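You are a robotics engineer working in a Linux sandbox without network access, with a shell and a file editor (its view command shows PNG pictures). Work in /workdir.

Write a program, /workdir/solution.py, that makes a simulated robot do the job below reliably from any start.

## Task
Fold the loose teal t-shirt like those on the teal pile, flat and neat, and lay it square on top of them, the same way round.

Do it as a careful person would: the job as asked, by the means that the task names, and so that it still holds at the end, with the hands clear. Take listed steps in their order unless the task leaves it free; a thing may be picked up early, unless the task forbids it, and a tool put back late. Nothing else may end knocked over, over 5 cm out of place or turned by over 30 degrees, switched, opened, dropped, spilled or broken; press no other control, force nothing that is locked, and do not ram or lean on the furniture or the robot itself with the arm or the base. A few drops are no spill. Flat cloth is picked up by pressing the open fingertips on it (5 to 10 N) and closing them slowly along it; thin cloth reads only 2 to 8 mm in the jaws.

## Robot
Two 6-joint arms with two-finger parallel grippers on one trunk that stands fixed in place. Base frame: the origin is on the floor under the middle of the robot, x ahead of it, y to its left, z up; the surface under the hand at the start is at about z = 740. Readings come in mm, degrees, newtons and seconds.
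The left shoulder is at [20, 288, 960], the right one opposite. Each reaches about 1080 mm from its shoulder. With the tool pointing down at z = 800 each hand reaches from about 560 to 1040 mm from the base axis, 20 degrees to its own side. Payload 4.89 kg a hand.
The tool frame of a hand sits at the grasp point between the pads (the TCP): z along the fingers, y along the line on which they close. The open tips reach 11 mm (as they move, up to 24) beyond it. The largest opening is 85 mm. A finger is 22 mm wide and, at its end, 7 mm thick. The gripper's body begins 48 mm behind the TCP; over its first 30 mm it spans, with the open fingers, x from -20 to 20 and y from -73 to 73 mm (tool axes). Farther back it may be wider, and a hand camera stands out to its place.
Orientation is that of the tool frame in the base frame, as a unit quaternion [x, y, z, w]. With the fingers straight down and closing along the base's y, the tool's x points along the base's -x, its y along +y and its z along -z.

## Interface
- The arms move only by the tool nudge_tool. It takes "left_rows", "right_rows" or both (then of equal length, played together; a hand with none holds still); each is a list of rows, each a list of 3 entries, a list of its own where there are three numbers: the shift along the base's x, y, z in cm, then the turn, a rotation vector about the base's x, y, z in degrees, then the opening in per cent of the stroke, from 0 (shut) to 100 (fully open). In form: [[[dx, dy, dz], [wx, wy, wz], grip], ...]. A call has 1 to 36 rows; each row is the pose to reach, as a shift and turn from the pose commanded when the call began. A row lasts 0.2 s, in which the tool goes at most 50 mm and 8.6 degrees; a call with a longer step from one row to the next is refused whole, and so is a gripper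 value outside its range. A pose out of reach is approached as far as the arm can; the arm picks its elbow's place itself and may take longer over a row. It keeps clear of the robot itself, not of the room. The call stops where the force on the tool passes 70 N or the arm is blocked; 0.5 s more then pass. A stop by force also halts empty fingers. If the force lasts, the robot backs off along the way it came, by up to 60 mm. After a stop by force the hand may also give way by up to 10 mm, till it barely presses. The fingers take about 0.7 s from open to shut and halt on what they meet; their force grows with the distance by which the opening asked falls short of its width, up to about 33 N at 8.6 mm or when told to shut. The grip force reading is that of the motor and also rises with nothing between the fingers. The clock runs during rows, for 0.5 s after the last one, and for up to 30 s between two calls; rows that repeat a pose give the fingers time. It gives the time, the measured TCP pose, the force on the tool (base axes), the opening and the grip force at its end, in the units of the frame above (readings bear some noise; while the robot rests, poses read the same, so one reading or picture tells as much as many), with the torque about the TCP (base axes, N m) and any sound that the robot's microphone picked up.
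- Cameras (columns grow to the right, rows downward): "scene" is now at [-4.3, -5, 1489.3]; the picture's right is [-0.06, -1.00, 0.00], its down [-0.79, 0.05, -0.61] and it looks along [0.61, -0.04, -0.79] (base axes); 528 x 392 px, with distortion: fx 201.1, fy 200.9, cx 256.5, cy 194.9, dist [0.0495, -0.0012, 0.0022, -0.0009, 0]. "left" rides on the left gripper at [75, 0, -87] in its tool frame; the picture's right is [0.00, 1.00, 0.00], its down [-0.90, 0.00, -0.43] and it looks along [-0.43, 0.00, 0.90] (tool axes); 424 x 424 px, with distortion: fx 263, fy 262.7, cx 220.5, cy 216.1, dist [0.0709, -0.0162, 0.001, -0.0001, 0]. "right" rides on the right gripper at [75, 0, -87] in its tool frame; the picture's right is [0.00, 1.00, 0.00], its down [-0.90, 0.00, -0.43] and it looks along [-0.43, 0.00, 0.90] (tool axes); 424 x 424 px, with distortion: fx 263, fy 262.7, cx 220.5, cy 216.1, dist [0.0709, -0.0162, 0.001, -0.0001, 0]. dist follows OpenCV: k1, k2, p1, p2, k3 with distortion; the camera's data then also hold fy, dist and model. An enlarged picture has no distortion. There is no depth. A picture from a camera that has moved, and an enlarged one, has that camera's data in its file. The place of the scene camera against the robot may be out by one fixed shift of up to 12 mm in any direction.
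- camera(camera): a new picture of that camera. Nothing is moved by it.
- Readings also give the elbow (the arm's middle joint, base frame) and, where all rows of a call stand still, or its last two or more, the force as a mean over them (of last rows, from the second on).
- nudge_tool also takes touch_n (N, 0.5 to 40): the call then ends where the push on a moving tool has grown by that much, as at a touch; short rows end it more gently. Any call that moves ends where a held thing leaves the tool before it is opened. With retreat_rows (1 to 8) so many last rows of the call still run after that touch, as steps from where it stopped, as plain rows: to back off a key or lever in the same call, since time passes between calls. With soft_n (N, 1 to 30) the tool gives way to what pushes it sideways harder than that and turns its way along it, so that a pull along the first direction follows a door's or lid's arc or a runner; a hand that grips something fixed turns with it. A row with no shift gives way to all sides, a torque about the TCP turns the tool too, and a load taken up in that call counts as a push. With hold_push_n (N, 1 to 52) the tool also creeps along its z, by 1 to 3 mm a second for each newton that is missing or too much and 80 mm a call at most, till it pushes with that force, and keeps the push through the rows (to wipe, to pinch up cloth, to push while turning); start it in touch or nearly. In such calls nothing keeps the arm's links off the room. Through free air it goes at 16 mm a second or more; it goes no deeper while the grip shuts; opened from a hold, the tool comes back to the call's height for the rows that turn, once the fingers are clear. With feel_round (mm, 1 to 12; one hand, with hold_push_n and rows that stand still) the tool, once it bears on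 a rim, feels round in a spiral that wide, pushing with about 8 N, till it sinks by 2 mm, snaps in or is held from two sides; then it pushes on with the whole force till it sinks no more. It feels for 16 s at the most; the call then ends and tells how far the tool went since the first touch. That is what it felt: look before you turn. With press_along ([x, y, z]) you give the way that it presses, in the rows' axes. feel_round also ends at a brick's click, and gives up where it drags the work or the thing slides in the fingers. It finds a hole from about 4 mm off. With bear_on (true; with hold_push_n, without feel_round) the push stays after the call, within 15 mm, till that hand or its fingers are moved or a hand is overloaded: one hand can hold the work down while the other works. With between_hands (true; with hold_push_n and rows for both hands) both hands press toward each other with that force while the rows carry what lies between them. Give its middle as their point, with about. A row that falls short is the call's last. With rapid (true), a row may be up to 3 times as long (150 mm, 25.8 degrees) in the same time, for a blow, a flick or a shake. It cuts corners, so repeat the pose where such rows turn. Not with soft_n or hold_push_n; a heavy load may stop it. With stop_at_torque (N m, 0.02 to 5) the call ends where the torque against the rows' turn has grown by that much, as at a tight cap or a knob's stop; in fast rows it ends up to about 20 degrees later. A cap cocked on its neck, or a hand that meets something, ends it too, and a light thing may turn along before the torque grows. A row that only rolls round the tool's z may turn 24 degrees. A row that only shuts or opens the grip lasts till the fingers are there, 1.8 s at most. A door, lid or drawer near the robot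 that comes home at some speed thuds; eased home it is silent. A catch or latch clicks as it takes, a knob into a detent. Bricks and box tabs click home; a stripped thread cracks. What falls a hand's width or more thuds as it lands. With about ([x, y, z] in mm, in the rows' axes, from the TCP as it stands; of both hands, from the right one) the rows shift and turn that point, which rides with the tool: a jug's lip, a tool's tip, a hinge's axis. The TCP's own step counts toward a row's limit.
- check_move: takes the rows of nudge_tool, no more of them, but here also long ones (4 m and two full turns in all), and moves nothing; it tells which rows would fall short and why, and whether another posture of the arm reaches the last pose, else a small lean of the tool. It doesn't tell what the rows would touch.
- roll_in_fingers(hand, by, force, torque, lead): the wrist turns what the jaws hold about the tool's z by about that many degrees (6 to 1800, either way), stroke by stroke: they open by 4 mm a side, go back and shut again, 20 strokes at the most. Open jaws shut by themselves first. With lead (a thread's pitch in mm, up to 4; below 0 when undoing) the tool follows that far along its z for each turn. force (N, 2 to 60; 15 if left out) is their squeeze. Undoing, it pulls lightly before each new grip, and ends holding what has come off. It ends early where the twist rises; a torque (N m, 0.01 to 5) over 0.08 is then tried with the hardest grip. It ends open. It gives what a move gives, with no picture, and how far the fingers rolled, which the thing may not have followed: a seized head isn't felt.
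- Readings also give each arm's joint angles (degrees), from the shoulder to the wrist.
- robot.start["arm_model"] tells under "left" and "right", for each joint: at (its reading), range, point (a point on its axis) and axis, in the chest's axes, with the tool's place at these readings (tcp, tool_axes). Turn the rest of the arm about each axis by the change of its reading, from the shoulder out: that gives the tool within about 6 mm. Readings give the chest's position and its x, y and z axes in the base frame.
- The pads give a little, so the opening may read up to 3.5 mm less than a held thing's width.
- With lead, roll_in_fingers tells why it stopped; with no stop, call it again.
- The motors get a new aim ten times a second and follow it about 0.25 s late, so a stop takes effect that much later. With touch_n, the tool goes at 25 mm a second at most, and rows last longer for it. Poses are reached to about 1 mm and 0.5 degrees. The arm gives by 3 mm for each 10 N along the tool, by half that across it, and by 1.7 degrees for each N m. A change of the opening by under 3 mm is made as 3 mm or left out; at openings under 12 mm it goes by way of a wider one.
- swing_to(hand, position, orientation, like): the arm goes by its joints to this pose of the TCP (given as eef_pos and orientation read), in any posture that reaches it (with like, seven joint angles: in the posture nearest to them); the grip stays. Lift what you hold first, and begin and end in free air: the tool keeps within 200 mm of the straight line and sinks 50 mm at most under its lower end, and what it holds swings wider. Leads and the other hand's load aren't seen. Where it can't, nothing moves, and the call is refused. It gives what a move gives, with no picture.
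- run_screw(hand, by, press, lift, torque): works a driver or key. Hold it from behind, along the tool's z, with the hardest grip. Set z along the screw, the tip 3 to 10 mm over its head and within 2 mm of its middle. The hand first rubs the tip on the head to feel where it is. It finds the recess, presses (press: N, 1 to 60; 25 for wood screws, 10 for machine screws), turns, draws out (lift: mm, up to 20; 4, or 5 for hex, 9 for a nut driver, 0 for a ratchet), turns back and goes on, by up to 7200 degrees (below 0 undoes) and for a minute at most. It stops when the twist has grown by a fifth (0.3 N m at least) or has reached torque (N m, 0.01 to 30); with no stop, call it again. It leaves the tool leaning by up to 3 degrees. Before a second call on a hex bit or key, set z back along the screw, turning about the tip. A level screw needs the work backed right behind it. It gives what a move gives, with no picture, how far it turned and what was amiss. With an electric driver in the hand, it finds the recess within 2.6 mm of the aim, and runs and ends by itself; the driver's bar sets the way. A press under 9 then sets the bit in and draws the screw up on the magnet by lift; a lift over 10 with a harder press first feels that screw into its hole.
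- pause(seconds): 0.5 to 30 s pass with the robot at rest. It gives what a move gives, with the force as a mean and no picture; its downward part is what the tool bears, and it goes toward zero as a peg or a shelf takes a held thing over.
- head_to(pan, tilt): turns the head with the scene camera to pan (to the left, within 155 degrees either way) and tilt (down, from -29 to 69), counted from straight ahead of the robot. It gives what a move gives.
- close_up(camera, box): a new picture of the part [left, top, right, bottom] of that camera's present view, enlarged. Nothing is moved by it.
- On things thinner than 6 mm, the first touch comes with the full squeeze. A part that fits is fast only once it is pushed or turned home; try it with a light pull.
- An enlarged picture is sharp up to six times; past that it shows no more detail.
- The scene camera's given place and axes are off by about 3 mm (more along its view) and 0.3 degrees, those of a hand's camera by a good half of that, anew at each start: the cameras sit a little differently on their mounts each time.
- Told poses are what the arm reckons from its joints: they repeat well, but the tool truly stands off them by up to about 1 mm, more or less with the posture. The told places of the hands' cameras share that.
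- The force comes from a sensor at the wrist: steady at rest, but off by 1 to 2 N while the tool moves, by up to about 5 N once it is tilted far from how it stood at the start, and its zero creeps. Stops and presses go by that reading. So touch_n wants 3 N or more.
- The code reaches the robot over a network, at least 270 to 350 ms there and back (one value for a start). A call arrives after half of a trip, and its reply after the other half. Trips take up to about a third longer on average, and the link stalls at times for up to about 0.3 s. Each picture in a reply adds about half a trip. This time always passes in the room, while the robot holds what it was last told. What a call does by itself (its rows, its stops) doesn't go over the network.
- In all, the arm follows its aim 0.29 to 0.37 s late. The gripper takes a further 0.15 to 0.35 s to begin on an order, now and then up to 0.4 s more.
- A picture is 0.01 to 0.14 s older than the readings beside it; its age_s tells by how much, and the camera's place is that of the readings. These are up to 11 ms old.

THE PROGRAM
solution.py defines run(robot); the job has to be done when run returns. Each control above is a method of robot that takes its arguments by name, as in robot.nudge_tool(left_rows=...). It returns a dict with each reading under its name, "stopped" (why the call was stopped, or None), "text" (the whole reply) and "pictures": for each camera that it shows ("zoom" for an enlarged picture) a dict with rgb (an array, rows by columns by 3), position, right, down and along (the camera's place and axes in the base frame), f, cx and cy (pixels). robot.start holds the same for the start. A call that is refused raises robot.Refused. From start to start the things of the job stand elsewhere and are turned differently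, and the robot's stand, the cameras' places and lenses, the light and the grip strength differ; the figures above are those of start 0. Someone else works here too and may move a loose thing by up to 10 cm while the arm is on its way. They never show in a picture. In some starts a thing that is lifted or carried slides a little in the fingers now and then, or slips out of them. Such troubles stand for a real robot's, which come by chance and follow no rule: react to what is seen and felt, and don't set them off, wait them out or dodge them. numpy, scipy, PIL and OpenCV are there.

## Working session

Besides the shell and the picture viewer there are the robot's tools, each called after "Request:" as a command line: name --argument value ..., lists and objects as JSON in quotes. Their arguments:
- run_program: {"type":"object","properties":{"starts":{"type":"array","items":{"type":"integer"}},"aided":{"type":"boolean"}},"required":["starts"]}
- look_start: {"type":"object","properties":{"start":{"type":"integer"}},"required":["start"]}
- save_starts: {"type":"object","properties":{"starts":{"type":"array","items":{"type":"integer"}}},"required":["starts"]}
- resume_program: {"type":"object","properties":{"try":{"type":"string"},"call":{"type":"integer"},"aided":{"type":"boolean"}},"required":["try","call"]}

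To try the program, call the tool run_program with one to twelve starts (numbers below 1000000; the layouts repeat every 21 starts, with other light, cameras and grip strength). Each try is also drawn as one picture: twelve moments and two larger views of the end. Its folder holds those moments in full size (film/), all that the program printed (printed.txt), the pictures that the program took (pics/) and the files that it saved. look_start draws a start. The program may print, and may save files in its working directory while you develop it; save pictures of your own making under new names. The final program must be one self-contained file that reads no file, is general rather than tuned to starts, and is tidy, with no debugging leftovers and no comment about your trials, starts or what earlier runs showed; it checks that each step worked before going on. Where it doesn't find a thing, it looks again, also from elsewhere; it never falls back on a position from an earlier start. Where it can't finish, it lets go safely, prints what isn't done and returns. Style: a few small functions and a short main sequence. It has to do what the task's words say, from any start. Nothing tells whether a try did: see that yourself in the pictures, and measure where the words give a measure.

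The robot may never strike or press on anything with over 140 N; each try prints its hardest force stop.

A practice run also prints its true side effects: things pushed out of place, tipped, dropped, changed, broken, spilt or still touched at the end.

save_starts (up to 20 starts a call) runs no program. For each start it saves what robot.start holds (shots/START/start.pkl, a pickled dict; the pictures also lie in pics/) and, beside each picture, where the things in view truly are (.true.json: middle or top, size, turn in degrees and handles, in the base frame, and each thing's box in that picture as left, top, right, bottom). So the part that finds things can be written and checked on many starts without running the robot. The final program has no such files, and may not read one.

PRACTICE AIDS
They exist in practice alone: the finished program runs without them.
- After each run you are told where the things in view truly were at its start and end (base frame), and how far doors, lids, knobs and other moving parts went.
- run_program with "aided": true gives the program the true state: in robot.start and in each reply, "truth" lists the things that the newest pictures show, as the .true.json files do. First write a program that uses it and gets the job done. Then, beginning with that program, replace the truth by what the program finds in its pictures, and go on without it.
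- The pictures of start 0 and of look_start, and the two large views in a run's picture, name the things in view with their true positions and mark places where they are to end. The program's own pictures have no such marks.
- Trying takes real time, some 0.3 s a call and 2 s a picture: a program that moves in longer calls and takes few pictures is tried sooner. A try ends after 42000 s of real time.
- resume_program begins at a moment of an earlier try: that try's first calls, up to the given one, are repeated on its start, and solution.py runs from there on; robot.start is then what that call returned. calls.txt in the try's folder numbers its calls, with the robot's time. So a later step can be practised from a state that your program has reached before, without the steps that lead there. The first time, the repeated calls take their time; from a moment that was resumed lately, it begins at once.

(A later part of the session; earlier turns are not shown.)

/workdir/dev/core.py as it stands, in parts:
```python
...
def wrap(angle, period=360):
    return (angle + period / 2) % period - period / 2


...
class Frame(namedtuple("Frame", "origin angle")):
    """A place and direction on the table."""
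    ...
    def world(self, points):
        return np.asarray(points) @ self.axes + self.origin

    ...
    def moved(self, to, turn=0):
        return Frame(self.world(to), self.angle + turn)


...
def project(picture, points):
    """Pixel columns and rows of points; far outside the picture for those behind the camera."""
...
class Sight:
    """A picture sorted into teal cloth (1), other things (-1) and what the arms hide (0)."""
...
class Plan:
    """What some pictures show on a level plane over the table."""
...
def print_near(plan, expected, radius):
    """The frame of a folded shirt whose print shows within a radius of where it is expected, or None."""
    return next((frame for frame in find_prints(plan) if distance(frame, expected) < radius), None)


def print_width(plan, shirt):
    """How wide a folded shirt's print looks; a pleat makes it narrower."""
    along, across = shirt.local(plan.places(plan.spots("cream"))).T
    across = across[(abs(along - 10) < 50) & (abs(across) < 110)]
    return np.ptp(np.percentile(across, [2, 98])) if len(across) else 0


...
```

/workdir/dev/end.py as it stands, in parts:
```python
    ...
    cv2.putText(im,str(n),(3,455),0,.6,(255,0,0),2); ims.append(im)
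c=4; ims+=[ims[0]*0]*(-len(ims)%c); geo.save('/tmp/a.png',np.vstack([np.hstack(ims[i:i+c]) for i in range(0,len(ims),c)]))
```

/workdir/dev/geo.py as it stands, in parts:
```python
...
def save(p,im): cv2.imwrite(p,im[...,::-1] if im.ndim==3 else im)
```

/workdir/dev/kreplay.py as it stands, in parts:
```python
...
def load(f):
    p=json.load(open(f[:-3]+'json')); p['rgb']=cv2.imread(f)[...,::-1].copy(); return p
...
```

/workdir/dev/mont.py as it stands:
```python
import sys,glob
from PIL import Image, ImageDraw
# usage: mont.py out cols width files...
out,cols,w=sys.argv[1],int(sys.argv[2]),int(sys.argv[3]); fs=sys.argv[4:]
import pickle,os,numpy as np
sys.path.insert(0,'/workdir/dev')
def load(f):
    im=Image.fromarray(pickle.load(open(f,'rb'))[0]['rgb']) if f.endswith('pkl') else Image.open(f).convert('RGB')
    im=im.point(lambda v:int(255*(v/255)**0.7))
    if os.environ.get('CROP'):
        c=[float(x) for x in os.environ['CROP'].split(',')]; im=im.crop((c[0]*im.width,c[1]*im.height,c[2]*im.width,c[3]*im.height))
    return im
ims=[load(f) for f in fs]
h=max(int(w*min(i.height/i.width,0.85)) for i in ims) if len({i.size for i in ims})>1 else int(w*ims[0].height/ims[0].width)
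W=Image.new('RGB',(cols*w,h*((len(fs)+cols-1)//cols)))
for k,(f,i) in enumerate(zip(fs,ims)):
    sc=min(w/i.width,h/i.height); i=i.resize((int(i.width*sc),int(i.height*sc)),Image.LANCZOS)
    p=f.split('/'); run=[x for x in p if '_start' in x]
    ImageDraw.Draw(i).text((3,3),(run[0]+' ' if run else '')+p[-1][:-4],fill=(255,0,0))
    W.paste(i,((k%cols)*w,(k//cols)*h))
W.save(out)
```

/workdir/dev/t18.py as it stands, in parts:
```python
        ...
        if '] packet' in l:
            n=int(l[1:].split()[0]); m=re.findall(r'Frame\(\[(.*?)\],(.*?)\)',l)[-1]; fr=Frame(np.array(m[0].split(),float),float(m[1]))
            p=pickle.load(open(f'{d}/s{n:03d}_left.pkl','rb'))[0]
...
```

```bash
cd /workdir/runs && for d in 020_start* 026_start*; do echo "== $d L$((${d##*start}%21)) $(grep -h 'table (' $d/log.txt | grep -o 'near=[0-9]*\|left=[0-9]*' | tr '\n' ' ')"; awk '/\] half /{print; n=0; f=1; next} f&&/  \. /{n++; if(n==1||n==3) print; if(n==3) f=0} /\] print |\] stacked/{print}' $d/log.txt | sed 's/F\[[^]]*\]//g; s/^\[[^]]*\]//; s/array//g' | cut -c1-150; done
```

```text
== 020_start316 L1 near=375 left=280 
 half Frame([532.   3.],268.2) 368.85 42.03
   . l[434, -364, 767, -8, 4, 18] w54.4  r[617, -370, 767, -24, 7, -2] w54.4 
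   . l[441, 268, 783, 17, -30, 18] w2.0  r[628, 258, 784, 22, -22, -2] w4.4 
 print [ -2.7 -19.5] 2.49
 stacked [(([  7. , -16.9]), 2.61097861686531)] [-179.8 -147. ] [181.9 151.3] 169.29
== 020_start318 L3 near=285 left=520 
 half Frame([471. 250.],269.0) 366.51 66.22
   . l[550, -120, 766, 0, 6, -1] w54.4  r[377, -117, 766, 6, 6, -1] w53.5 
   . l[565, 484, 785, -1, -30, -1] w3.1  r[388, 464, 783, -13, 40, -1] w4.4 
 print [ 5.4 -2.4] -7.75
 stacked [(([10.1, -6.7]), 1.086792526022208)] [-184.6 -154.3] [184.6 151. ] 170.25
== 020_start320 L5 near=225 left=475 
 half Frame([469.  81.],268.7) 368.04 0
   . l[549, -291, 766, 0, 6, -1] w54.3  r[372, -287, 765, 0, 6, -1] w54.3 
   . l[569, 386, 780, -4, -47, -1] w3.5  r[386, 375, 786, -19, 1, -1] w5.1 
 print [10.8  1.2] -0.72
 stacked [(([16.5, -0.7]), 1.2946592780960486)] [-181.  -144.2] [188.4 149. ] 174.34
== 020_start323 L8 near=495 left=465 
 half Frame([654. 107.],267.6) 371.16 0
   . l[713, -270, 768, 24, 5, -2] w54.5  r[538, -262, 767, 42, 5, -2] w54.0 
   . l[754, 409, 783, -1, -30, -3] w3.2  r[568, 403, 785, 19, 6, -3] w3.2 
 print [ 6.8 -4.8] 2.67
 stacked [(([ 4.9, -3.2]), 4.82648490982811)] [-186.1 -155.8] [183.4 151.5] 172.59
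== 020_start325 L10 near=330 left=320 
 half Frame([480.  47.],268.3) 371.15 47.85
   . l[553, -329, 767, 12, 6, -2] w53.9  r[375, -312, 767, 19, -31, -62] w53.9 
   . l[589, 305, 780, -30, -40, -2] w4.0  r[400, 300, 787, -15, -18, -62] w6.8 
 print [0. 0.] 0.00
 stacked [(([12.3,  8.7]), 3.955855677545401)] [-180.3 -149.2] [186.5 156.6] 173.17
== 020_start326 L11 near=185 left=365 
 half Frame([462.  73.],269.3) 370.83 28.63
   . l[547, -302, 766, 0, 6, 0] w54.4  r[367, -299, 765, 0, 6, -1] w53.3 
   . l[560, 351, 783, 1, -36, 0] w3.2  r[377, 338, 787, -22, 6, -1] w4.3 
 print [10.5  1.7] -2.22
 stacked [(([2.6, 5.2]), 5.078015085491842)] [-189.5 -137.2] [181.4 153.8] 164.02
== 020_start329 L14 near=425 left=225 
 half Frame([584. -55.],269.3) 365.81 36.10
   . l[492, -412, 768, -15, -19, 59] w53.2  r[676, -424, 768, -18, 7, 0] w54.3 
   . l[489, 208, 784, 12, -30, 59] w4.1  r[678, 204, 787, 14, -19, 0] w4.9 
 print [23.5  2.1] 0.02
 stacked [(([27.5, -0.6]), 5.270727801523805)] [-180.1 -146.3] [193.6 139.8] 169.61
== 020_start330 L15 near=230 left=530 
 half Frame([465. 244.],269.4) 369.06 62.59
   . l[548, -128, 765, 0, 6, 0] w54.3  r[370, -127, 766, 6, 6, -1] w54.3 
   . l[558, 483, 785, -1, -30, -1] w4.2  r[383, 467, 784, -33, 27, -1] w4.6 
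 print [11.5  1.6] -4.74
 stacked [(([13. ,  2.5]), -0.6455422092087701)] [-191.6 -143.5] [182.1 147.3] 166.86
== 020_start331 L16 near=420 left=510 
 half Frame([580. 154.],268.6) 369.64 0
   . l[662, -220, 766, 0, 6, -1] w53.3  r[475, -216, 766, 6, 6, -1] w52.7 
   . l[682, 456, 785, -1, -30, -1] w3.7  r[485, 445, 787, 7, 17, -1] w5.9 
 print [19.  -2.5] 1.20
 stacked [(([19.7,  1.9]), 2.8350792446711637)] [-188.8 -145.3] [192.6 145.6] 169.25
== 020_start332 L17 near=275 left=155 
 half Frame([ 469. -121.],266.8) 371.58 45.84
   . l[376, -477, 768, -31, -28, 47] w55.2  r[534, -499, 765, 0, 6, -183] w53.6 
   . l[554, -132, 1162, -5, -5, 8] w0.0  r[581, -354, 1165, 0, 1, -30] w4.8  !! stopped in row 30 (left hand): the held thing left the tool; the comma
 half Frame([ 473. -121.],264.9) 366.16 40.30
   . l[380, -470, 767, -33, -27, 45] w53.1  r[532, -496, 766, -5, 6, -185] w53.6 
   . l[590, -66, 1112, 0, 0, 0] w6.0  r[590, -324, 1114, 0, 0, 0] w2.1 
== 020_start333 L18 near=230 left=615 
 half Frame([461. 228.],268.4) 364.62 42.33
   . l[535, -142, 766, 0, 6, -1] w53.1  r[364, -136, 766, 6, 6, -1] w54.1 
   . l[556, 484, 784, -1, -30, -2] w5.0  r[388, 468, 784, -34, 27, -2] w5.0 
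 print [ 4.8 12.6] -14.87
 stacked [(([ 1.4, -7.3]), -0.46392912395998565)] [-197.1 -158.9] [171.6 149. ] 165.99
== 020_start334 L19 near=275 left=580 
 half Frame([473. 206.],269.5) 371.64 27.76
   . l[561, -168, 766, 0, 6, -1] w53.2  r[375, -167, 766, 6, 6, -1] w53.2 
   . l[571, 484, 784, -1, -30, -1] w3.5  r[387, 466, 784, -33, 27, 0] w4.5 
 print [9.1 6.3] -0.84
 stacked [(([12.6, -6.2]), -1.8154053513191002)] [-191.2 -150.7] [185.1 158.4] 173.68
== 026_start336 L0 near=180 left=470 
 half Frame([463. 120.],268.6) 370.66 0
   . l[534, -255, 765, 0, 6, -1] w54.0  r[367, -250, 766, 6, 6, -1] w54.0  !! 
   . l[555, 424, 787, 0, -36, -1] w4.2  r[388, 414, 788, -25, 12, -1] w4.2  !! 
 print [0. 0.] 0.00
 stacked [(([17.1,  3.6]), 3.500268186870045)] [-188.1 -141.7] [185.4 155.3] 171.17
== 026_start337 L1 near=380 left=260 
 half Frame([534.  -8.],267.4) 368.62 50.13
   . l[434, -373, 766, -8, 2, 27] w54.0  r[612, -383, 767, -24, 7, -3] w54.0  !! 
   . l[450, 248, 787, 11, -30, 27] w4.2  r[633, 236, 789, 12, -18, -3] w4.2  !! 
 print [ 13.8 -13.4] -1.75
 stacked [(([15.1, -5.5]), 2.2954266306591364)] [-181.5 -147.3] [189.5 136. ] 166.05
== 026_start338 L2 near=275 left=570 
 half Frame([469. 331.],269.0) 369.31 150.53
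   . l[549, -42, 765, 0, 6, -1] w54.0  r[370, -38, 766, 12, 6, -1] w54.0  !! 
   . l[564, 483, 788, -1, -30, -1] w4.2  r[388, 469, 785, -34, 27, -1] w4.2  !! 
 print [ 6.6 -3.9] -7.32
 stacked [(([10.6, -3.8]), -3.252785096997542)] [-184.6 -144.5] [187.9 152.1] 168.28
== 026_start340 L4 near=235 left=470 
 half Frame([468. 182.],269.4) 368.67 30.58
   . l[552, -190, 765, 0, 6, -1] w54.0  r[373, -188, 766, 6, 6, -1] w54.0  !! 
   . l[563, 453, 788, 0, -30, -1] w4.2  r[384, 441, 787, -27, 17, -1] w4.2  !! 
 print [ 9.9 -4.8] -5.53
 stacked [(([ 8.3, -5.9]), 1.1180074451622204)] [-193.3 -151.9] [184.9 138.3] 165.94
== 026_start341 L5 near=240 left=465 
 half Frame([462.  82.],268.3) 370.01 0
   . l[537, -293, 765, 0, 6, -2] w54.0  r[363, -287, 765, 2, 5, -22] w54.0  !! 
   . l[564, 387, 784, -10, -46, -2] w4.2  r[384, 379, 789, -19, 1, -22] w4.2  !! 
 print [8.9 7.5] 4.37
 stacked [(([ 5.4, -2. ]), 7.217745793359853)] [-184.4 -141.6] [185.7 139.9] 162.95
== 026_start343 L7 near=235 left=410 
 half Frame([466. 184.],269.7) 369.25 92.99
   . l[552, -188, 765, 0, 6, 0] w54.0  r[370, -187, 766, 6, 6, 0] w54.0  !! 
   . l[561, 395, 787, -1, -36, 0] w4.2  r[377, 384, 789, -21, 6, 0] w4.2  !! 
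 print [ 5.5 -8.9] -5.34
 stacked [(([13.4, -0.8]), -0.029111642009723937)] [-180.4 -139.3] [189.2 160.9] 168.79
== 026_start345 L9 near=495 left=365 
 half Frame([649. 111.],267.7) 370.20 65.73
   . l[711, -265, 767, 24, 5, -2] w54.0  r[535, -257, 767, 42, 4, -2] w54.0  !! 
   . l[748, 345, 788, -1, -30, -2] w4.2  r[563, 345, 789, 14, -4, -2] w4.2  !! 
 print [1.8 3.8] 3.55
 stacked [(([ 4.9, -2.5]), 4.001639514113549)] [-179.5 -143.2] [179.2 147.3] 170.99
== 026_start348 L12 near=200 left=425 
 half Frame([463. 122.],268.8) 369.27 16.68
   . l[542, -251, 765, 0, 6, -1] w54.0  r[365, -247, 766, 6, 6, -1] w54.0  !! 
   . l[562, 410, 785, -3, -42, -1] w4.2  r[382, 400, 789, -22, 6, -1] w4.2  !! 
 print [ 6.3 -6.4] -5.40
 stacked [(([ 0.3, -6.5]), 2.378244316695259)] [-184.1 -141.7] [178.7 148.9] 158.54
 half Frame([470. 128.],268.1) 371.11 23.94
   . l[547, -248, 765, 0, 6, -2] w54.0  r[367, -242, 766, 6, 6, -2] w54.0  !! 
   . l[573, 409, 785, 1, -42, -2] w4.2  r[392, 401, 789, -22, 6, -2] w4.2  !! 
 print [ 9.6 -0.5] -3.90
 stacked [(([12.3, -3.6]), 2.0204133993304367)] [-185.2 -136.6] [176.  154.7] 171.85
== 026_start349 L13 near=450 left=515 
 half Frame([611. 213.],267.7) 370.31 33.56
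   . l[686, -162, 765, 0, 6, -2] w54.0  r[502, -155, 766, 12, 6, -2] w54.0  !! 
   . l[717, 480, 788, -1, -30, -2] w4.2  r[523, 470, 788, 9, 29, -2] w4.2  !! 
 print [ 3.3 -4.1] -1.03
 stacked [(([ 3.5, -6.2]), 0.8773158529855323)] [-188.3 -142.6] [173.4 138.5] 170.04
== 026_start350 L14 near=430 left=215 
 half Frame([589. -69.],267.9) 366.43 32.07
   . l[483, -428, 766, 3, -12, -82] w54.0  r[668, -441, 766, -12, 6, -2] w54.0  !! 
   . l[495, 200, 788, 21, -22, -82] w4.2  r[688, 194, 788, 16, -24, -2] w4.2  !! 
== 026_start353 L17 near=285 left=160 
 half Frame([ 474. -119.],266.9) 368.20 39.06
   . l[375, -474, 767, -27, -24, 47] w54.0  r[547, -494, 767, -24, 7, -3] w54.0  !! 
   . l[395, 148, 788, -2, -30, 47] w4.2  r[578, 139, 788, -2, -30, -3] w4.2  !! 
 print [18.3  4.5] -9.26
 stacked [(([18.6,  3.7]), 2.3823076231014966)] [-191.  -136.4] [188.1 150.6] 159.35
== 026_start356 L20 near=335 left=640 
 half Frame([489. 300.],269.1) 368.51 118.96
   . l[575, -71, 765, 0, 6, -1] w54.0  r[387, -69, 766, 6, 6, -1] w54.0  !! 
   . l[588, 483, 788, 0, -30, -1] w4.2  r[396, 466, 786, -12, 35, -1] w4.2  !! 
 print [ 22.1 -10. ] -5.37
 stacked [(([22.3,  3.3]), 4.525411899089079)] [-182.5 -139.3] [198.9 163.9] 166.90
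```

```bash
cd /workdir/dev
cat > t23.py <<'E'
import sys,re,glob,pickle,numpy as np,geo,cv2
from core import *
out=[]
def view(f,z,fr):
    p,poses,tab,truth=pickle.load(open(f,'rb')); plan=Plan([Sight(p,poses)],tab,z); pr=print_near(plan,fr,70)
    A,B=np.meshgrid(np.arange(210,-210,-2.),np.arange(180,-180,-2.),indexing='ij'); P=np.dstack([fr.world(np.dstack([A,B])),0*A+z])
    im=cv2.remap(p['rgb'],*project(p,P),cv2.INTER_AREA); g=np.float32(im); im=np.uint8(np.clip((g/np.median(g[30:170,30:140,1]))**.9*135,0,255))
    return (round(print_width(plan,pr)),round(wrap(pr.angle-fr.angle))) if pr else (0,0),im
def F(s): m=re.findall(r'Frame\(\[(.*?)\],(.*?)\)',s)[-1]; return Frame(np.array(m[0].split(),float),float(m[1]))
for run in sys.argv[1:]:
  for d in sorted(glob.glob(f'../runs/{run}_start*')):
    pile=pk=None
    for l in open(d+'/log.txt'):
        m=re.match(r'\[(\d+) .*?\] (\w+)',l)
        if not m: continue
        n=int(m[1]); last=lambda c:max(f for f in glob.glob(f'{d}/s*_{c}.pkl') if int(f.split('/')[-1][1:4])<=n)
        if m[2]=='pile': pile=F(l)
        if m[2]=='packet': pk=view(last('left'),765,F(l).moved([188,0]))
        if m[2]=='stacked':
            st=view(last('right'),797,pile); k=int(d.split('start')[1])
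            cv2.putText(pk[1],'%d L%d %d %d'%(k,k%21,*pk[0]),(3,205),0,.45,(255,0,0),1); cv2.putText(st[1],'%d'%st[0][0],(3,205),0,.45,(255,0,0),1)
            out.append((st[0][0],run,k,pk[0],np.vstack([pk[1],st[1]])))
out.sort(key=lambda o:o[0])
for o in out: print(*o[:-1],end=' | ')
ims=[o[-1] for o in out][:33]; c=11; ims+=[ims[0]*0]*(-len(ims)%c); geo.save('/tmp/a.png',np.vstack([np.hstack(ims[i:i+c]) for i in range(0,len(ims),c)]))
E
python t23.py 015 020 026
```

```text
158 015 304 (159, -1) | 159 026 348 (172, -6) | 159 026 353 (155, -10) | 163 015 308 (0, 0) | 163 026 341 (175, 4) | 164 015 311 (166, -9) | 164 020 326 (169, -2) | 166 020 333 (169, -15) | 166 026 337 (159, -2) | 166 026 340 (170, -5) | 167 020 330 (168, -5) | 167 026 356 (164, -6) | 168 015 303 (176, 6) | 168 015 307 (169, -3) | 168 026 338 (167, -7) | 169 015 295 (160, -8) | 169 020 316 (171, 3) | 169 020 331 (175, 1) | 169 026 343 (173, -5) | 170 020 318 (167, -8) | 170 020 329 (162, 0) | 170 026 349 (166, -1) | 171 015 300 (0, 0) | 171 015 306 (171, -2) | 171 026 336 (0, 0) | 171 026 345 (185, 4) | 172 015 303 (162, 2) | 172 026 348 (166, -4) | 173 015 298 (175, -3) | 173 015 301 (164, -4) | 173 020 323 (173, 3) | 173 020 325 (0, 0) | 174 015 296 (170, -9) | 174 020 320 (172, -1) | 174 020 334 (164, -1) | 176 015 294 (172, 1) | 
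```

View /tmp/a.png

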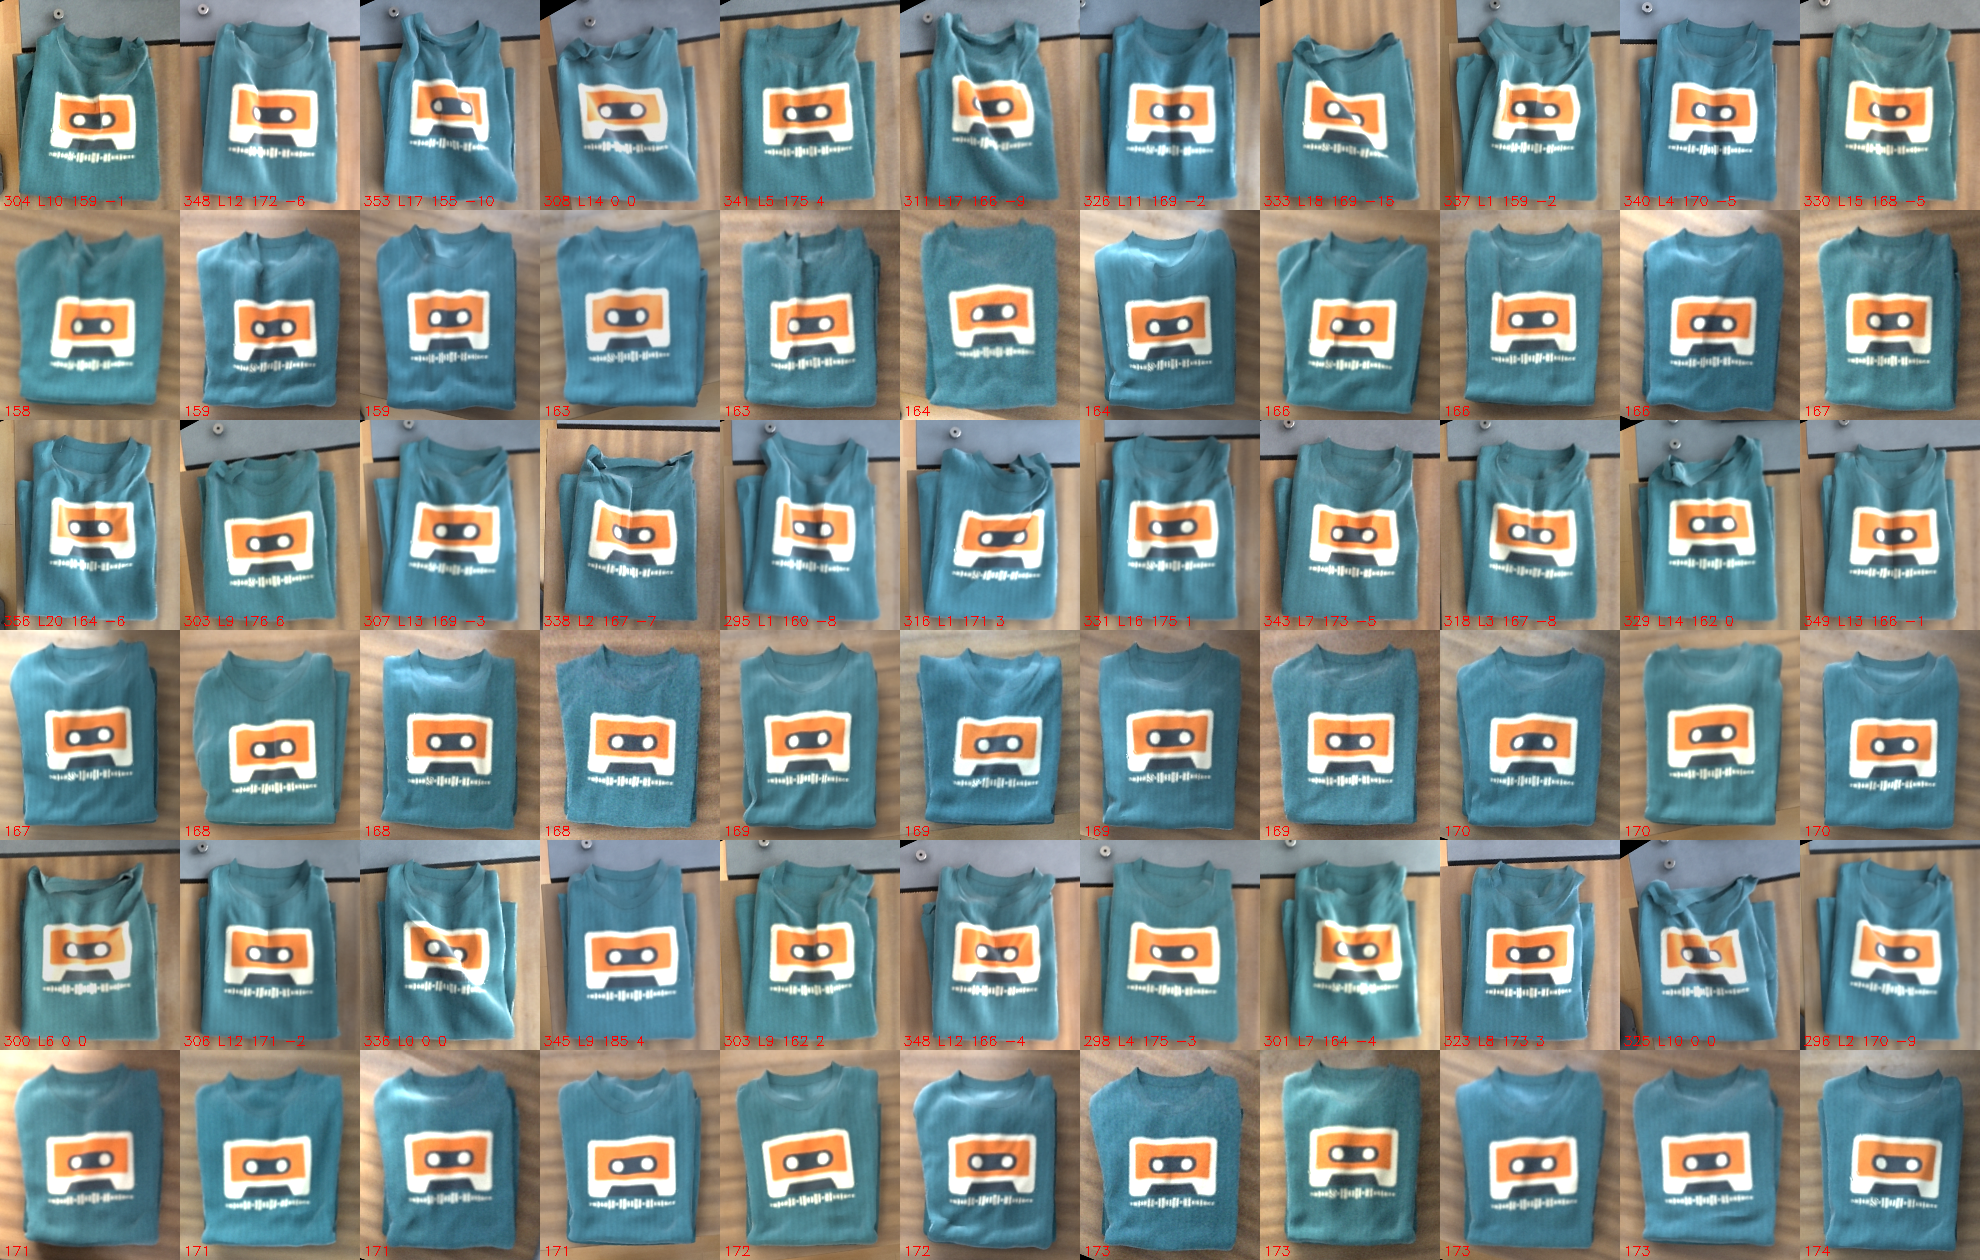

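```bash
cd /workdir/runs && for s in 348 353; do echo == $s; grep -v "  \. \|    pic" 026_start$s/log.txt | grep "TROUBLE\|side\|diagonal\|cuff\|spread\|span\|tip\|survey\|laid" | sed 's/\[[ 0-9]*\] \([0-9.]*\) {/\1 {/' | cut -c1-190; done; ls 026_start353/v*
```

```text
== 348
[3 2s 0] survey 346.69
[6 8s 0] tip [443.8 -96.9] [ 444.6 -100.2]
[15 30s 1] span 670.36
[18 37s 1] diagonal 1631.75 {'left': 59.6875, 'right': 241.5625} 358.12
[22 48s 1] cuff [ -50.  -269.9] Frame([ 630. -259.],131.5) 0.93
[29 71s 1] spread Frame([ 733. -337.],96.6) 0.00
[33 91s 1] laid Frame([ 444. -301.],87.8) 619.54
[37 97s 1] both sides Frame([ 451. -303.],88.7) 651.75
[37 97s 1] one side Frame([ 440. -305.],88.7) 0.00
[44 120s 1] both sides Frame([ 454. -298.],88.8) 0.00
[62 187s 2] TROUBLE the shirt has a pleat
[68 195s 2] survey 6.44
[90 254s 3] span 644.73
[93 261s 3] diagonal 1310.00 {'left': 106.875, 'right': 163.4375} 278.15
[103 285s 3] span 662.18
[106 292s 3] diagonal 1311.50 {'left': 81.5625, 'right': 159.0625} 278.23
[116 315s 3] span 635.65
[119 322s 3] diagonal 1513.75 {'left': 86.5625, 'right': 210.0} 337.93
[123 334s 3] cuff [ -82.5 -246.1] Frame([ 585. -253.],128.8) 1.00
[130 361s 4] spread Frame([ 737. -322.],95.5) 86.31
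[134 381s 4] laid Frame([ 444. -303.],87.8) 598.68
[138 388s 4] both sides Frame([ 445. -282.],87.0) 498.25
[138 388s 4] one side Frame([ 466. -313.],95.4) 128.62
[138 388s 4] TROUBLE the shirt would not lie flat
[144 397s 4] survey 2231.62
[147 402s 4] tip [329. 350.] [335.3 403.4]
[156 428s 5] span 679.53
[159 435s 5] diagonal 866.25 {'left': 78.75, 'right': 113.125} 145.92
[169 458s 5] span 613.97
[179 485s 5] span 616.46
[189 512s 5] span 653.76
[192 519s 5] diagonal 1356.75 {'left': 111.25, 'right': 149.0625} 283.19
[192 519s 5] TROUBLE the shirt did not open out
[199 535s 6] survey 534.50
[202 540s 6] tip [549.2 158.8] [551.8 157.5]
[211 566s 6] span 661.98
[214 573s 6] diagonal 1172.75 {'left': 84.375, 'right': 128.4375} 252.71
[224 595s 6] span 630.67
[227 602s 6] diagonal 1227.75 {'left': 120.3125, 'right': 141.875} 264.78
[237 626s 7] span 643.32
[240 633s 7] diagonal 1239.75 {'left': 114.6875, 'right': 136.875} 268.04
[250 656s 7] span 663.98
[253 662s 7] diagonal 1210.25 {'left': 113.125, 'right': 120.0} 249.90
[253 662s 7] TROUBLE the shirt did not open out
[260 680s 7] survey 574.50
[263 685s 7] tip [523.6 158.9] [522.2 165.3]
[272 713s 7] span 639.82
[275 720s 8] diagonal 1065.75 {'left': 80.0, 'right': 108.125} 246.09
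[285 747s 8] span 663.09
[288 754s 8] diagonal 1231.25 {'left': 68.125, 'right': 151.25} 276.88
[298 780s 8] span 654.74
[301 786s 8] diagonal 1612.00 {'left': 95.625, 'right': 209.0625} 350.96
[305 798s 8] cuff [ -80.  -247.1] Frame([ 587. -241.],128.7) 1.00
[312 820s 8] spread Frame([ 736. -338.],95.5) 83.81
[316 841s 8] laid Frame([ 444. -301.],87.8) 608.47
[320 847s 8] both sides Frame([ 451. -297.],86.7) 533.88
[320 847s 9] one side Frame([ 446. -307.],90.9) 47.62
[327 870s 9] both sides Frame([ 456. -293.],88.1) 2.56
== 353
[3 3s 0] survey 353.44
[6 8s 0] tip [ 473.2 -333.8] [ 473.2 -335.2]
[15 32s 1] span 678.71
[18 39s 1] diagonal 1188.00 {'left': 65.0, 'right': 133.75} 248.57
[28 65s 1] span 680.64
[31 73s 1] diagonal 1118.25 {'left': 65.3125, 'right': 116.875} 234.90
[41 98s 1] span 675.83
[44 106s 1] diagonal 1078.50 {'left': 70.625, 'right': 90.3125} 231.63
[54 134s 1] span 699.64
[57 143s 1] diagonal 1763.50 {'left': 75.0, 'right': 223.4375} 362.20
[61 155s 1] cuff [ -72.5 -227.5] Frame([ 643. -438.],136.5) 0.94
[68 182s 2] spread Frame([ 735. -581.],95.8) 3.25
[72 202s 2] laid Frame([ 444. -540.],87.8) 614.90
[76 209s 2] both sides Frame([ 447. -556.],86.0) 641.50
[76 209s 2] one side Frame([ 433. -554.],85.9) 0.62
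[83 232s 2] both sides Frame([ 451. -540.],86.9) 0.00
[105 318s 3] TROUBLE the shirt has a pleat
[116 342s 3] survey 0.00
[138 399s 4] span 649.77
[141 406s 4] diagonal 1369.75 {'left': 91.875, 'right': 181.875} 298.62
[145 418s 4] cuff [-107.5 -337.5] Frame([ 481. -488.],116.0) 1.00
[152 441s 4] spread Frame([ 727. -572.],95.1) 74.62
[156 459s 4] laid Frame([ 444. -540.],87.8) 614.68
[160 465s 4] both sides Frame([ 446. -537.],87.2) 539.19
[160 465s 4] one side Frame([ 433. -545.],89.8) 51.75
[160 465s 4] TROUBLE the shirt would not lie flat
[166 476s 5] survey 2036.25
[169 482s 5] tip [ 367.5 -506. ] [ 330.7 -477.4]
[178 510s 5] span 689.38
[181 518s 5] diagonal 1470.00 {'left': 185.625, 'right': 128.125} 259.18
[191 542s 5] span 709.05
[194 550s 5] diagonal 1604.75 {'left': 163.125, 'right': 178.75} 269.71
[204 578s 5] span 712.09
[207 586s 5] diagonal 1551.00 {'left': 151.5625, 'right': 177.5} 263.43
[217 610s 6] span 702.36
[220 616s 6] diagonal 937.25 {'left': 329.0625, 'right': 0.0} 74.50
[220 616s 6] TROUBLE the shirt did not open out
    plan, rig.pile_under_shirt = survey(rig), None
  File "/workdir/dev/core.py", line 670, in survey
026_start353/v003_survey.png
026_start353/v006_tip.png
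026_start353/v061_cuff.png
026_start353/v068_spread.png
026_start353/v076_both_sides.png
026_start353/v076_one_side.png
026_start353/v083_both_sides.png
026_start353/v096_packet.png
026_start353/v105_stacked.png
026_start353/v116_survey.png
026_start353/v145_cuff.png
026_start353/v152_spread.png
026_start353/v160_both_sides.png
026_start353/v160_one_side.png
026_start353/v166_survey.png
026_start353/v169_tip.png
```

```bash
cd /workdir/runs && python ../dev/mont.py /tmp/a.png 3 660 026_start353/v152_spread.png 026_start353/v160_one_side.png 026_start348/v130_spread.png 026_start348/v138_one_side.png 026_start348/v312_spread.png 026_start348/v320_one_side.png; grep -h "one side\|\] spread" 0{14,15,20,26}_*/log.txt | awk '{print $4, $NF}' | awk '$2>8' | tr '\n' ';'
```

```text
spread 48.81;one 54.88;one 164.75;spread 33.81;one 32.62;one 13.69;one 96.25;spread 926.44;spread 9.88;spread 17.06;one 22.19;one 32.12;spread 17.38;spread 1047.75;spread 36.81;one 41.81;spread 10.12;spread 86.31;one 128.62;spread 83.81;one 47.62;spread 74.62;one 51.75;
```

View /tmp/a.png

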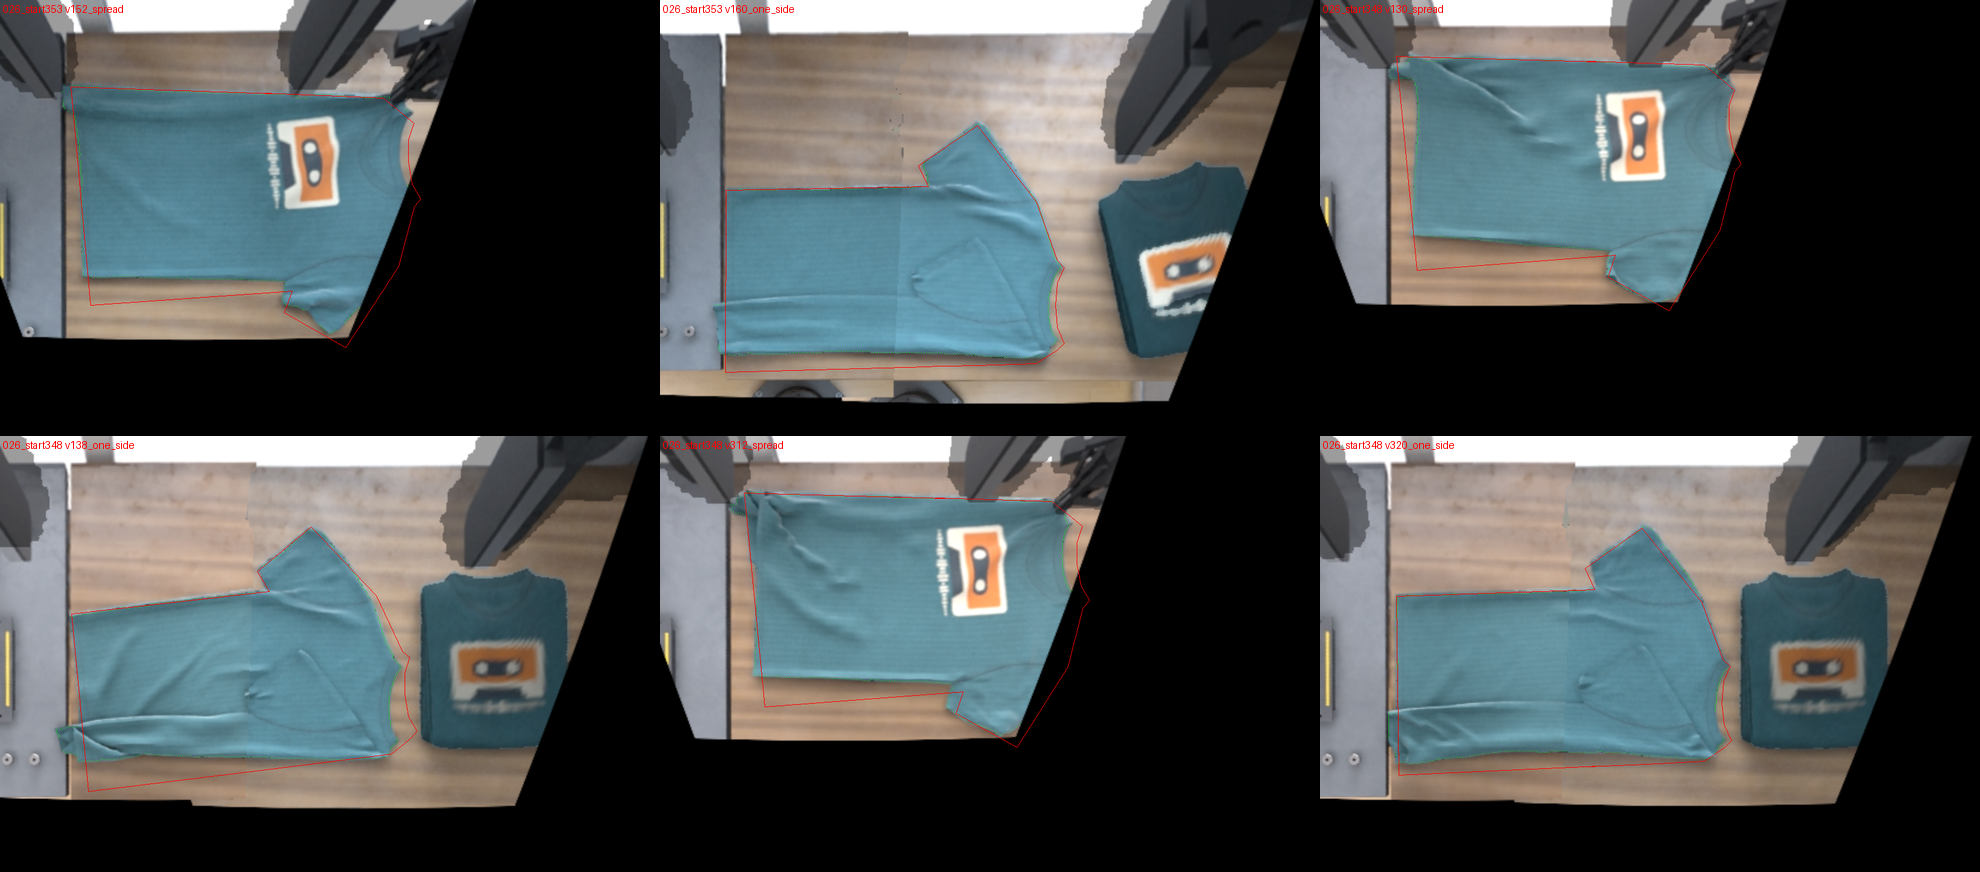

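```bash
cd /workdir/runs && for d in 0{14,15,20,26}_start*; do awk -v d=$d '/\] spread/{s=$NF} /\] hem /{h=$0; sub(/.*\] hem /,"",h); gsub(/array/,"",h)} /\] one side/{o=$NF; if(h!="") printf "%s %s %s -> %s", d,s,h,o; if(h!="") p=1; h=""} /near edge/{if(p){sub(/.*near edge/,""); printf " lack%s",$0}} /\] both sides/{if(p) print ""; p=0} END{if(p)print ""}' $d/log.txt; done | sed 's/\.,/,/g; s/\.\]/]/g; s/  */ /g' | cut -c1-200
```

```text
014_start273 48.81 [ 626.9 -150. ] [([-180, 247]), ([-196, 239]), ([-212, 241]), ([-123, 233])] -> 54.88
014_start274 0.62 [ 697.4 -150. ] [([-167, 233]), ([-180, 236]), ([-202, 231]), ([-208, 230])] -> 0.00 lack [ 8. 11. 13. 11. 11. 9. 7. 3] 134.57 0.80
014_start275 33.81 [ 687.9 -150. ] [([-175, 215]), ([-190, 207]), ([-201, 197]), ([-219, 193])] -> 32.62 lack [16. 22. 31. 31. 30. 31. 28. 25] 136.22 1.26
014_start277 6.88 [687.1 150. ] [([-222, 173]), ([-215, 190]), ([-210, 203]), ([-204, 209])] -> 13.69
014_start287 5.19 [ 692.9 -150. ] [([-164, 232]), ([-182, 234]), ([-200, 233]), ([-224, 232])] -> 0.44 lack [ 2. 8. 13. 13. 14. 12. 7. 0] 131.88 1.16
014_start288 0.12 [ 696.6 -150. ] [([-165, 233]), ([-180, 235]), ([-201, 234]), ([-210, 231])] -> 0.00 lack [10. 17. 21. 18. 15. 15. 15. 9] 135.37 1.21
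014_start289 9.88 [ 692.3 -150. ] [([-166, 233]), ([-184, 234]), ([-202, 233]), ([-219, 228])] -> 0.00 lack [ 4. 10. 14. 10. 11. 9. 5. -1] 133.49 0.78
014_start290 0.06 [ 688.1 -150. ] [([-171, 234]), ([-188, 236]), ([-207, 233]), ([-218, 232])] -> 0.19 lack [ 2. 11. 16. 17. 13. 14. 10. 4] 132.39 1.31
014_start291 17.06 [ 688.9 -150. ] [([-174, 237]), ([-191, 238]), ([-205, 236]), ([-214, 234])] -> 0.00
014_start292 0.38 [ 687.6 -150. ] [([-170, 235]), ([-188, 237]), ([-204, 235]), ([-210, 233])] -> 0.00
014_start293 6.12 [ 691.1 -150. ] [([-171, 228]), ([-186, 231]), ([-201, 229]), ([-209, 229])] -> 0.00 lack [13. 18. 20. 20. 17. 14. 11. 9] 137.31 0.89
015_start294 2.19 [ 688.1 -150. ] [([-173, 230]), ([-186, 234]), ([-204, 234]), ([-216, 232])] -> 0.19 lack [18. 20. 20. 15. 15. 15. 15. 10] 137.28 1.02
015_start295 1.94 [ 686.3 -150. ] [([-175, 233]), ([-187, 234]), ([-206, 235]), ([-220, 234])] -> 0.00 lack [ 4. 8. 15. 15. 13. 9. 6. -7] 135.24 0.53
015_start296 0.00 [ 690.7 -150. ] [([-173, 231]), ([-184, 229]), ([-201, 229]), ([-219, 228])] -> 0.25 lack [1. 6. 6. 6. 7. 7. 4. 2] 128.09 1.27
015_start298 1.00 [ 684. -150] [([-171, 235]), ([-187, 235]), ([-203, 233]), ([-212, 231])] -> 0.00 lack [ 4. 10. 11. 10. 8. 7. 5. 1] 132.48 0.83
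015_start300 0.00 [ 683.2 -150. ] [([-171, 235]), ([-184, 236]), ([-204, 233]), ([-218, 231])] -> 0.00 lack [13. 16. 16. 14. 11. 9. 4. 2] 139.55 0.16
015_start301 0.06 [ 684.3 -150. ] [([-171, 233]), ([-184, 233]), ([-210, 233]), ([-224, 232])] -> 22.19 lack [27. 26. 27. 26. 23. 19. 13. 7] 138.19 0.80
015_start303 0.00 [ 686.2 -150. ] [([-174, 235]), ([-188, 236]), ([-204, 234]), ([-211, 231])] -> 0.00 lack [ 4. 11. 13. 13. 12. 9. 6. 3] 133.42 0.94
015_start303 7.00 [ 682.8 -150. ] [([-175, 217]), ([-190, 219]), ([-205, 216]), ([-220, 212])] -> 32.12
015_start304 0.00 [ 683.2 -150. ] [([-166, 232]), ([-179, 232]), ([-196, 229]), ([-208, 228])] -> 0.00 lack [10. 13. 12. 9. 8. 6. 4. -0] 136.63 0.29
015_start306 0.50 [ 688.6 -150. ] [([-169, 228]), ([-185, 226]), ([-200, 225]), ([-211, 225])] -> 0.00 lack [ 5. 10. 14. 13. 13. 12. 11. 8] 132.01 1.41
015_start307 0.50 [ 688. -150] [([-171, 230]), ([-185, 233]), ([-202, 232]), ([-217, 233])] -> 0.00 lack [13. 17. 21. 20. 19. 18. 22. 14] 135.41 1.33
015_start308 1.44 [ 685.4 -150. ] [([-172, 232]), ([-188, 233]), ([-202, 232]), ([-209, 227])] -> 0.00 lack [ 2. 10. 13. 14. 14. 15. 13. 6] 130.27 1.66
015_start311 2.94 [ 686.3 -150. ] [([-169, 233]), ([-183, 234]), ([-200, 233]), ([-213, 230])] -> 0.00 lack [ 9. 15. 17. 15. 8. 6. 7. -1] 138.13 0.26
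020_start316 2.19 [ 688.2 -150. ] [([-172, 237]), ([-188, 238]), ([-207, 234]), ([-217, 232])] -> 0.00 lack [ 2. 7. 11. 13. 7. 7. 8. 6] 124.35 1.82
020_start318 1.75 [ 690.2 -150. ] [([-168, 237]), ([-187, 237]), ([-203, 231]), ([-209, 224])] -> 0.00 lack [ 3. 8. 15. 14. 13. 13. 12. 9] 125.10 2.13
020_start320 0.00 [ 683.1 -150. ] [([-170, 237]), ([-187, 236]), ([-203, 235]), ([-221, 231])] -> 0.00 lack [ 1. 7. 9. 5. -1. -2. -5. -9] 127.56 0.49
020_start323 1.44 [ 685.9 -150. ] [([-170, 231]), ([-185, 233]), ([-201, 232]), ([-210, 231])] -> 0.00 lack [ 1. 6. 12. 12. 13. 11. 9. 4] 124.11 1.99
020_start325 0.56 [ 684.4 -150. ] [([-166, 235]), ([-184, 237]), ([-200, 231]), ([-211, 230])] -> 0.00 lack [ 6. 13. 12. 11. 7. 6. 5. 2] 129.34 1.08
020_start326 0.00 [ 684. -150] [([-166, 235]), ([-183, 235]), ([-200, 232]), ([-217, 230])] -> 0.00 lack [ 1. 4. 7. 7. 5. 3. -2. -4] 124.40 1.21
020_start329 1.19 [ 686.8 -150. ] [([-165, 234]), ([-181, 235]), ([-195, 232]), ([-214, 227])] -> 0.00 lack [ 4. 8. 13. 14. 12. 10. 6. -1] 128.33 1.30
020_start330 0.00 [ 691. -150] [([-169, 229]), ([-184, 233]), ([-203, 233]), ([-212, 232])] -> 0.25 lack [ 9. 12. 18. 16. 12. 10. 9. 4] 130.90 1.23
020_start331 0.00 [ 683.6 -150. ] [([-166, 235]), ([-183, 236]), ([-202, 234]), ([-214, 230])] -> 0.00 lack [-1. 5. 10. 10. 8. 6. 4. 2] 123.51 1.70
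020_start332 17.38 [ 686.7 -150. ] [([-170, 223]), ([-182, 228]), ([-199, 226]), ([-213, 225])] -> 0.44 lack [11. 14. 17. 19. 19. 17. 12. 2] 132.20 1.22
020_start332 36.81 [ 684.8 -150. ] [([-174, 213]), ([-188, 207]), ([-202, 206]), ([-216, 205])] -> 41.81 lack [12. 22. 29. 34. 34. 34. 31. 23] 129.73 1.87
020_start333 2.69 [ 687.1 -150. ] [([-169, 222]), ([-183, 227]), ([-200, 226]), ([-215, 227])] -> 0.19 lack [19. 19. 19. 16. 16. 14. 14. 8] 132.70 1.32
020_start334 1.50 [ 685.3 -150. ] [([-165, 235]), ([-179, 235]), ([-198, 233]), ([-218, 234])] -> 0.00 lack [-2. 5. 11. 11. 11. 12. 10. 5] 121.85 2.26
026_start336 0.00 [ 685.6 -150. ] [([-162, 232]), ([-177, 234]), ([-200, 235]), ([-215, 233])] -> 0.00 lack [12. 14. 17. 17. 17. 12. 9. 7] 132.20 1.22
026_start337 10.12 [ 685.9 -150. ] [([-164, 232]), ([-177, 236]), ([-201, 234]), ([-210, 233])] -> 0.38 lack [17. 19. 18. 15. 12. 9. 3. -7] 137.48 0.06
026_start338 0.00 [ 684.4 -150. ] [([-167, 237]), ([-182, 237]), ([-207, 232]), ([-220, 230])] -> 0.00 lack [ 9. 13. 14. 11. 10. 7. 2. -7] 133.41 0.41
026_start340 0.56 [ 684. -150] [([-167, 234]), ([-179, 235]), ([-204, 233]), ([-211, 232])] -> 0.00 lack [10. 11. 16. 11. 9. 7. 4. 2] 131.04 0.92
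026_start341 2.31 [ 683.8 -150. ] [([-165, 234]), ([-181, 234]), ([-200, 232]), ([-209, 230])] -> 0.00 lack [ 9. 13. 15. 14. 13. 10. 7. 3] 131.35 1.12
026_start343 0.00 [ 689. -150] [([-170, 236]), ([-185, 236]), ([-203, 233]), ([-213, 229])] -> 0.00 lack [3. 7. 9. 8. 9. 6. 5. 2] 124.77 1.59
026_start345 0.00 [ 684.7 -150. ] [([-167, 236]), ([-186, 235]), ([-202, 232]), ([-213, 230])] -> 0.19 lack [ 1. 8. 11. 12. 5. 5. 3. 1] 125.91 1.40
026_start348 0.00 [ 686.5 -150. ] [([-168, 226]), ([-182, 227]), ([-203, 223]), ([-210, 224])] -> 0.00 lack [ 7. 10. 13. 14. 12. 13. 8. 6] 128.46 1.57
026_start348 86.31 [ 649.2 -150. ] [([-177, 213]), ([-189, 193]), ([-199, 173]), ([-210, 165])] -> 128.62
026_start348 83.81 [ 678.5 -150. ] [([-179, 207]), ([-188, 195]), ([-200, 180]), ([-209, 174])] -> 47.62 lack [ 8. 17. 28. 31. 35. 41. 32. 25] 128.28 2.04
026_start349 0.06 [ 684.9 -150. ] [([-162, 236]), ([-175, 235]), ([-198, 234]), ([-210, 232])] -> 0.38 lack [-2. 4. 6. 5. 4. 3. -1. -7] 123.12 1.27
026_start350 1.81 [ 685.1 -150. ] [([-166, 231]), ([-180, 231]), ([-197, 227]), ([-212, 227])] -> 0.19 lack [10. 11. 15. 13. 12. 10. 1. -3] 133.11 0.63
026_start353 3.25 [ 687.9 -150. ] [([-179, 238]), ([-192, 239]), ([-213, 236]), ([-215, 235])] -> 0.62 lack [10. 11. 16. 15. 14. 13. 5. -6] 133.43 0.69
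026_start353 74.62 [ 679.7 -150. ] [([-175, 205]), ([-186, 196]), ([-202, 185]), ([-211, 179])] -> 51.75
026_start356 1.44 [ 690.1 -150. ] [([-168, 232]), ([-185, 234]), ([-202, 234]), ([-214, 232])] -> 0.06 lack [-1. 6. 9. 11. 9. 8. 4. -2] 124.48 1.56
```

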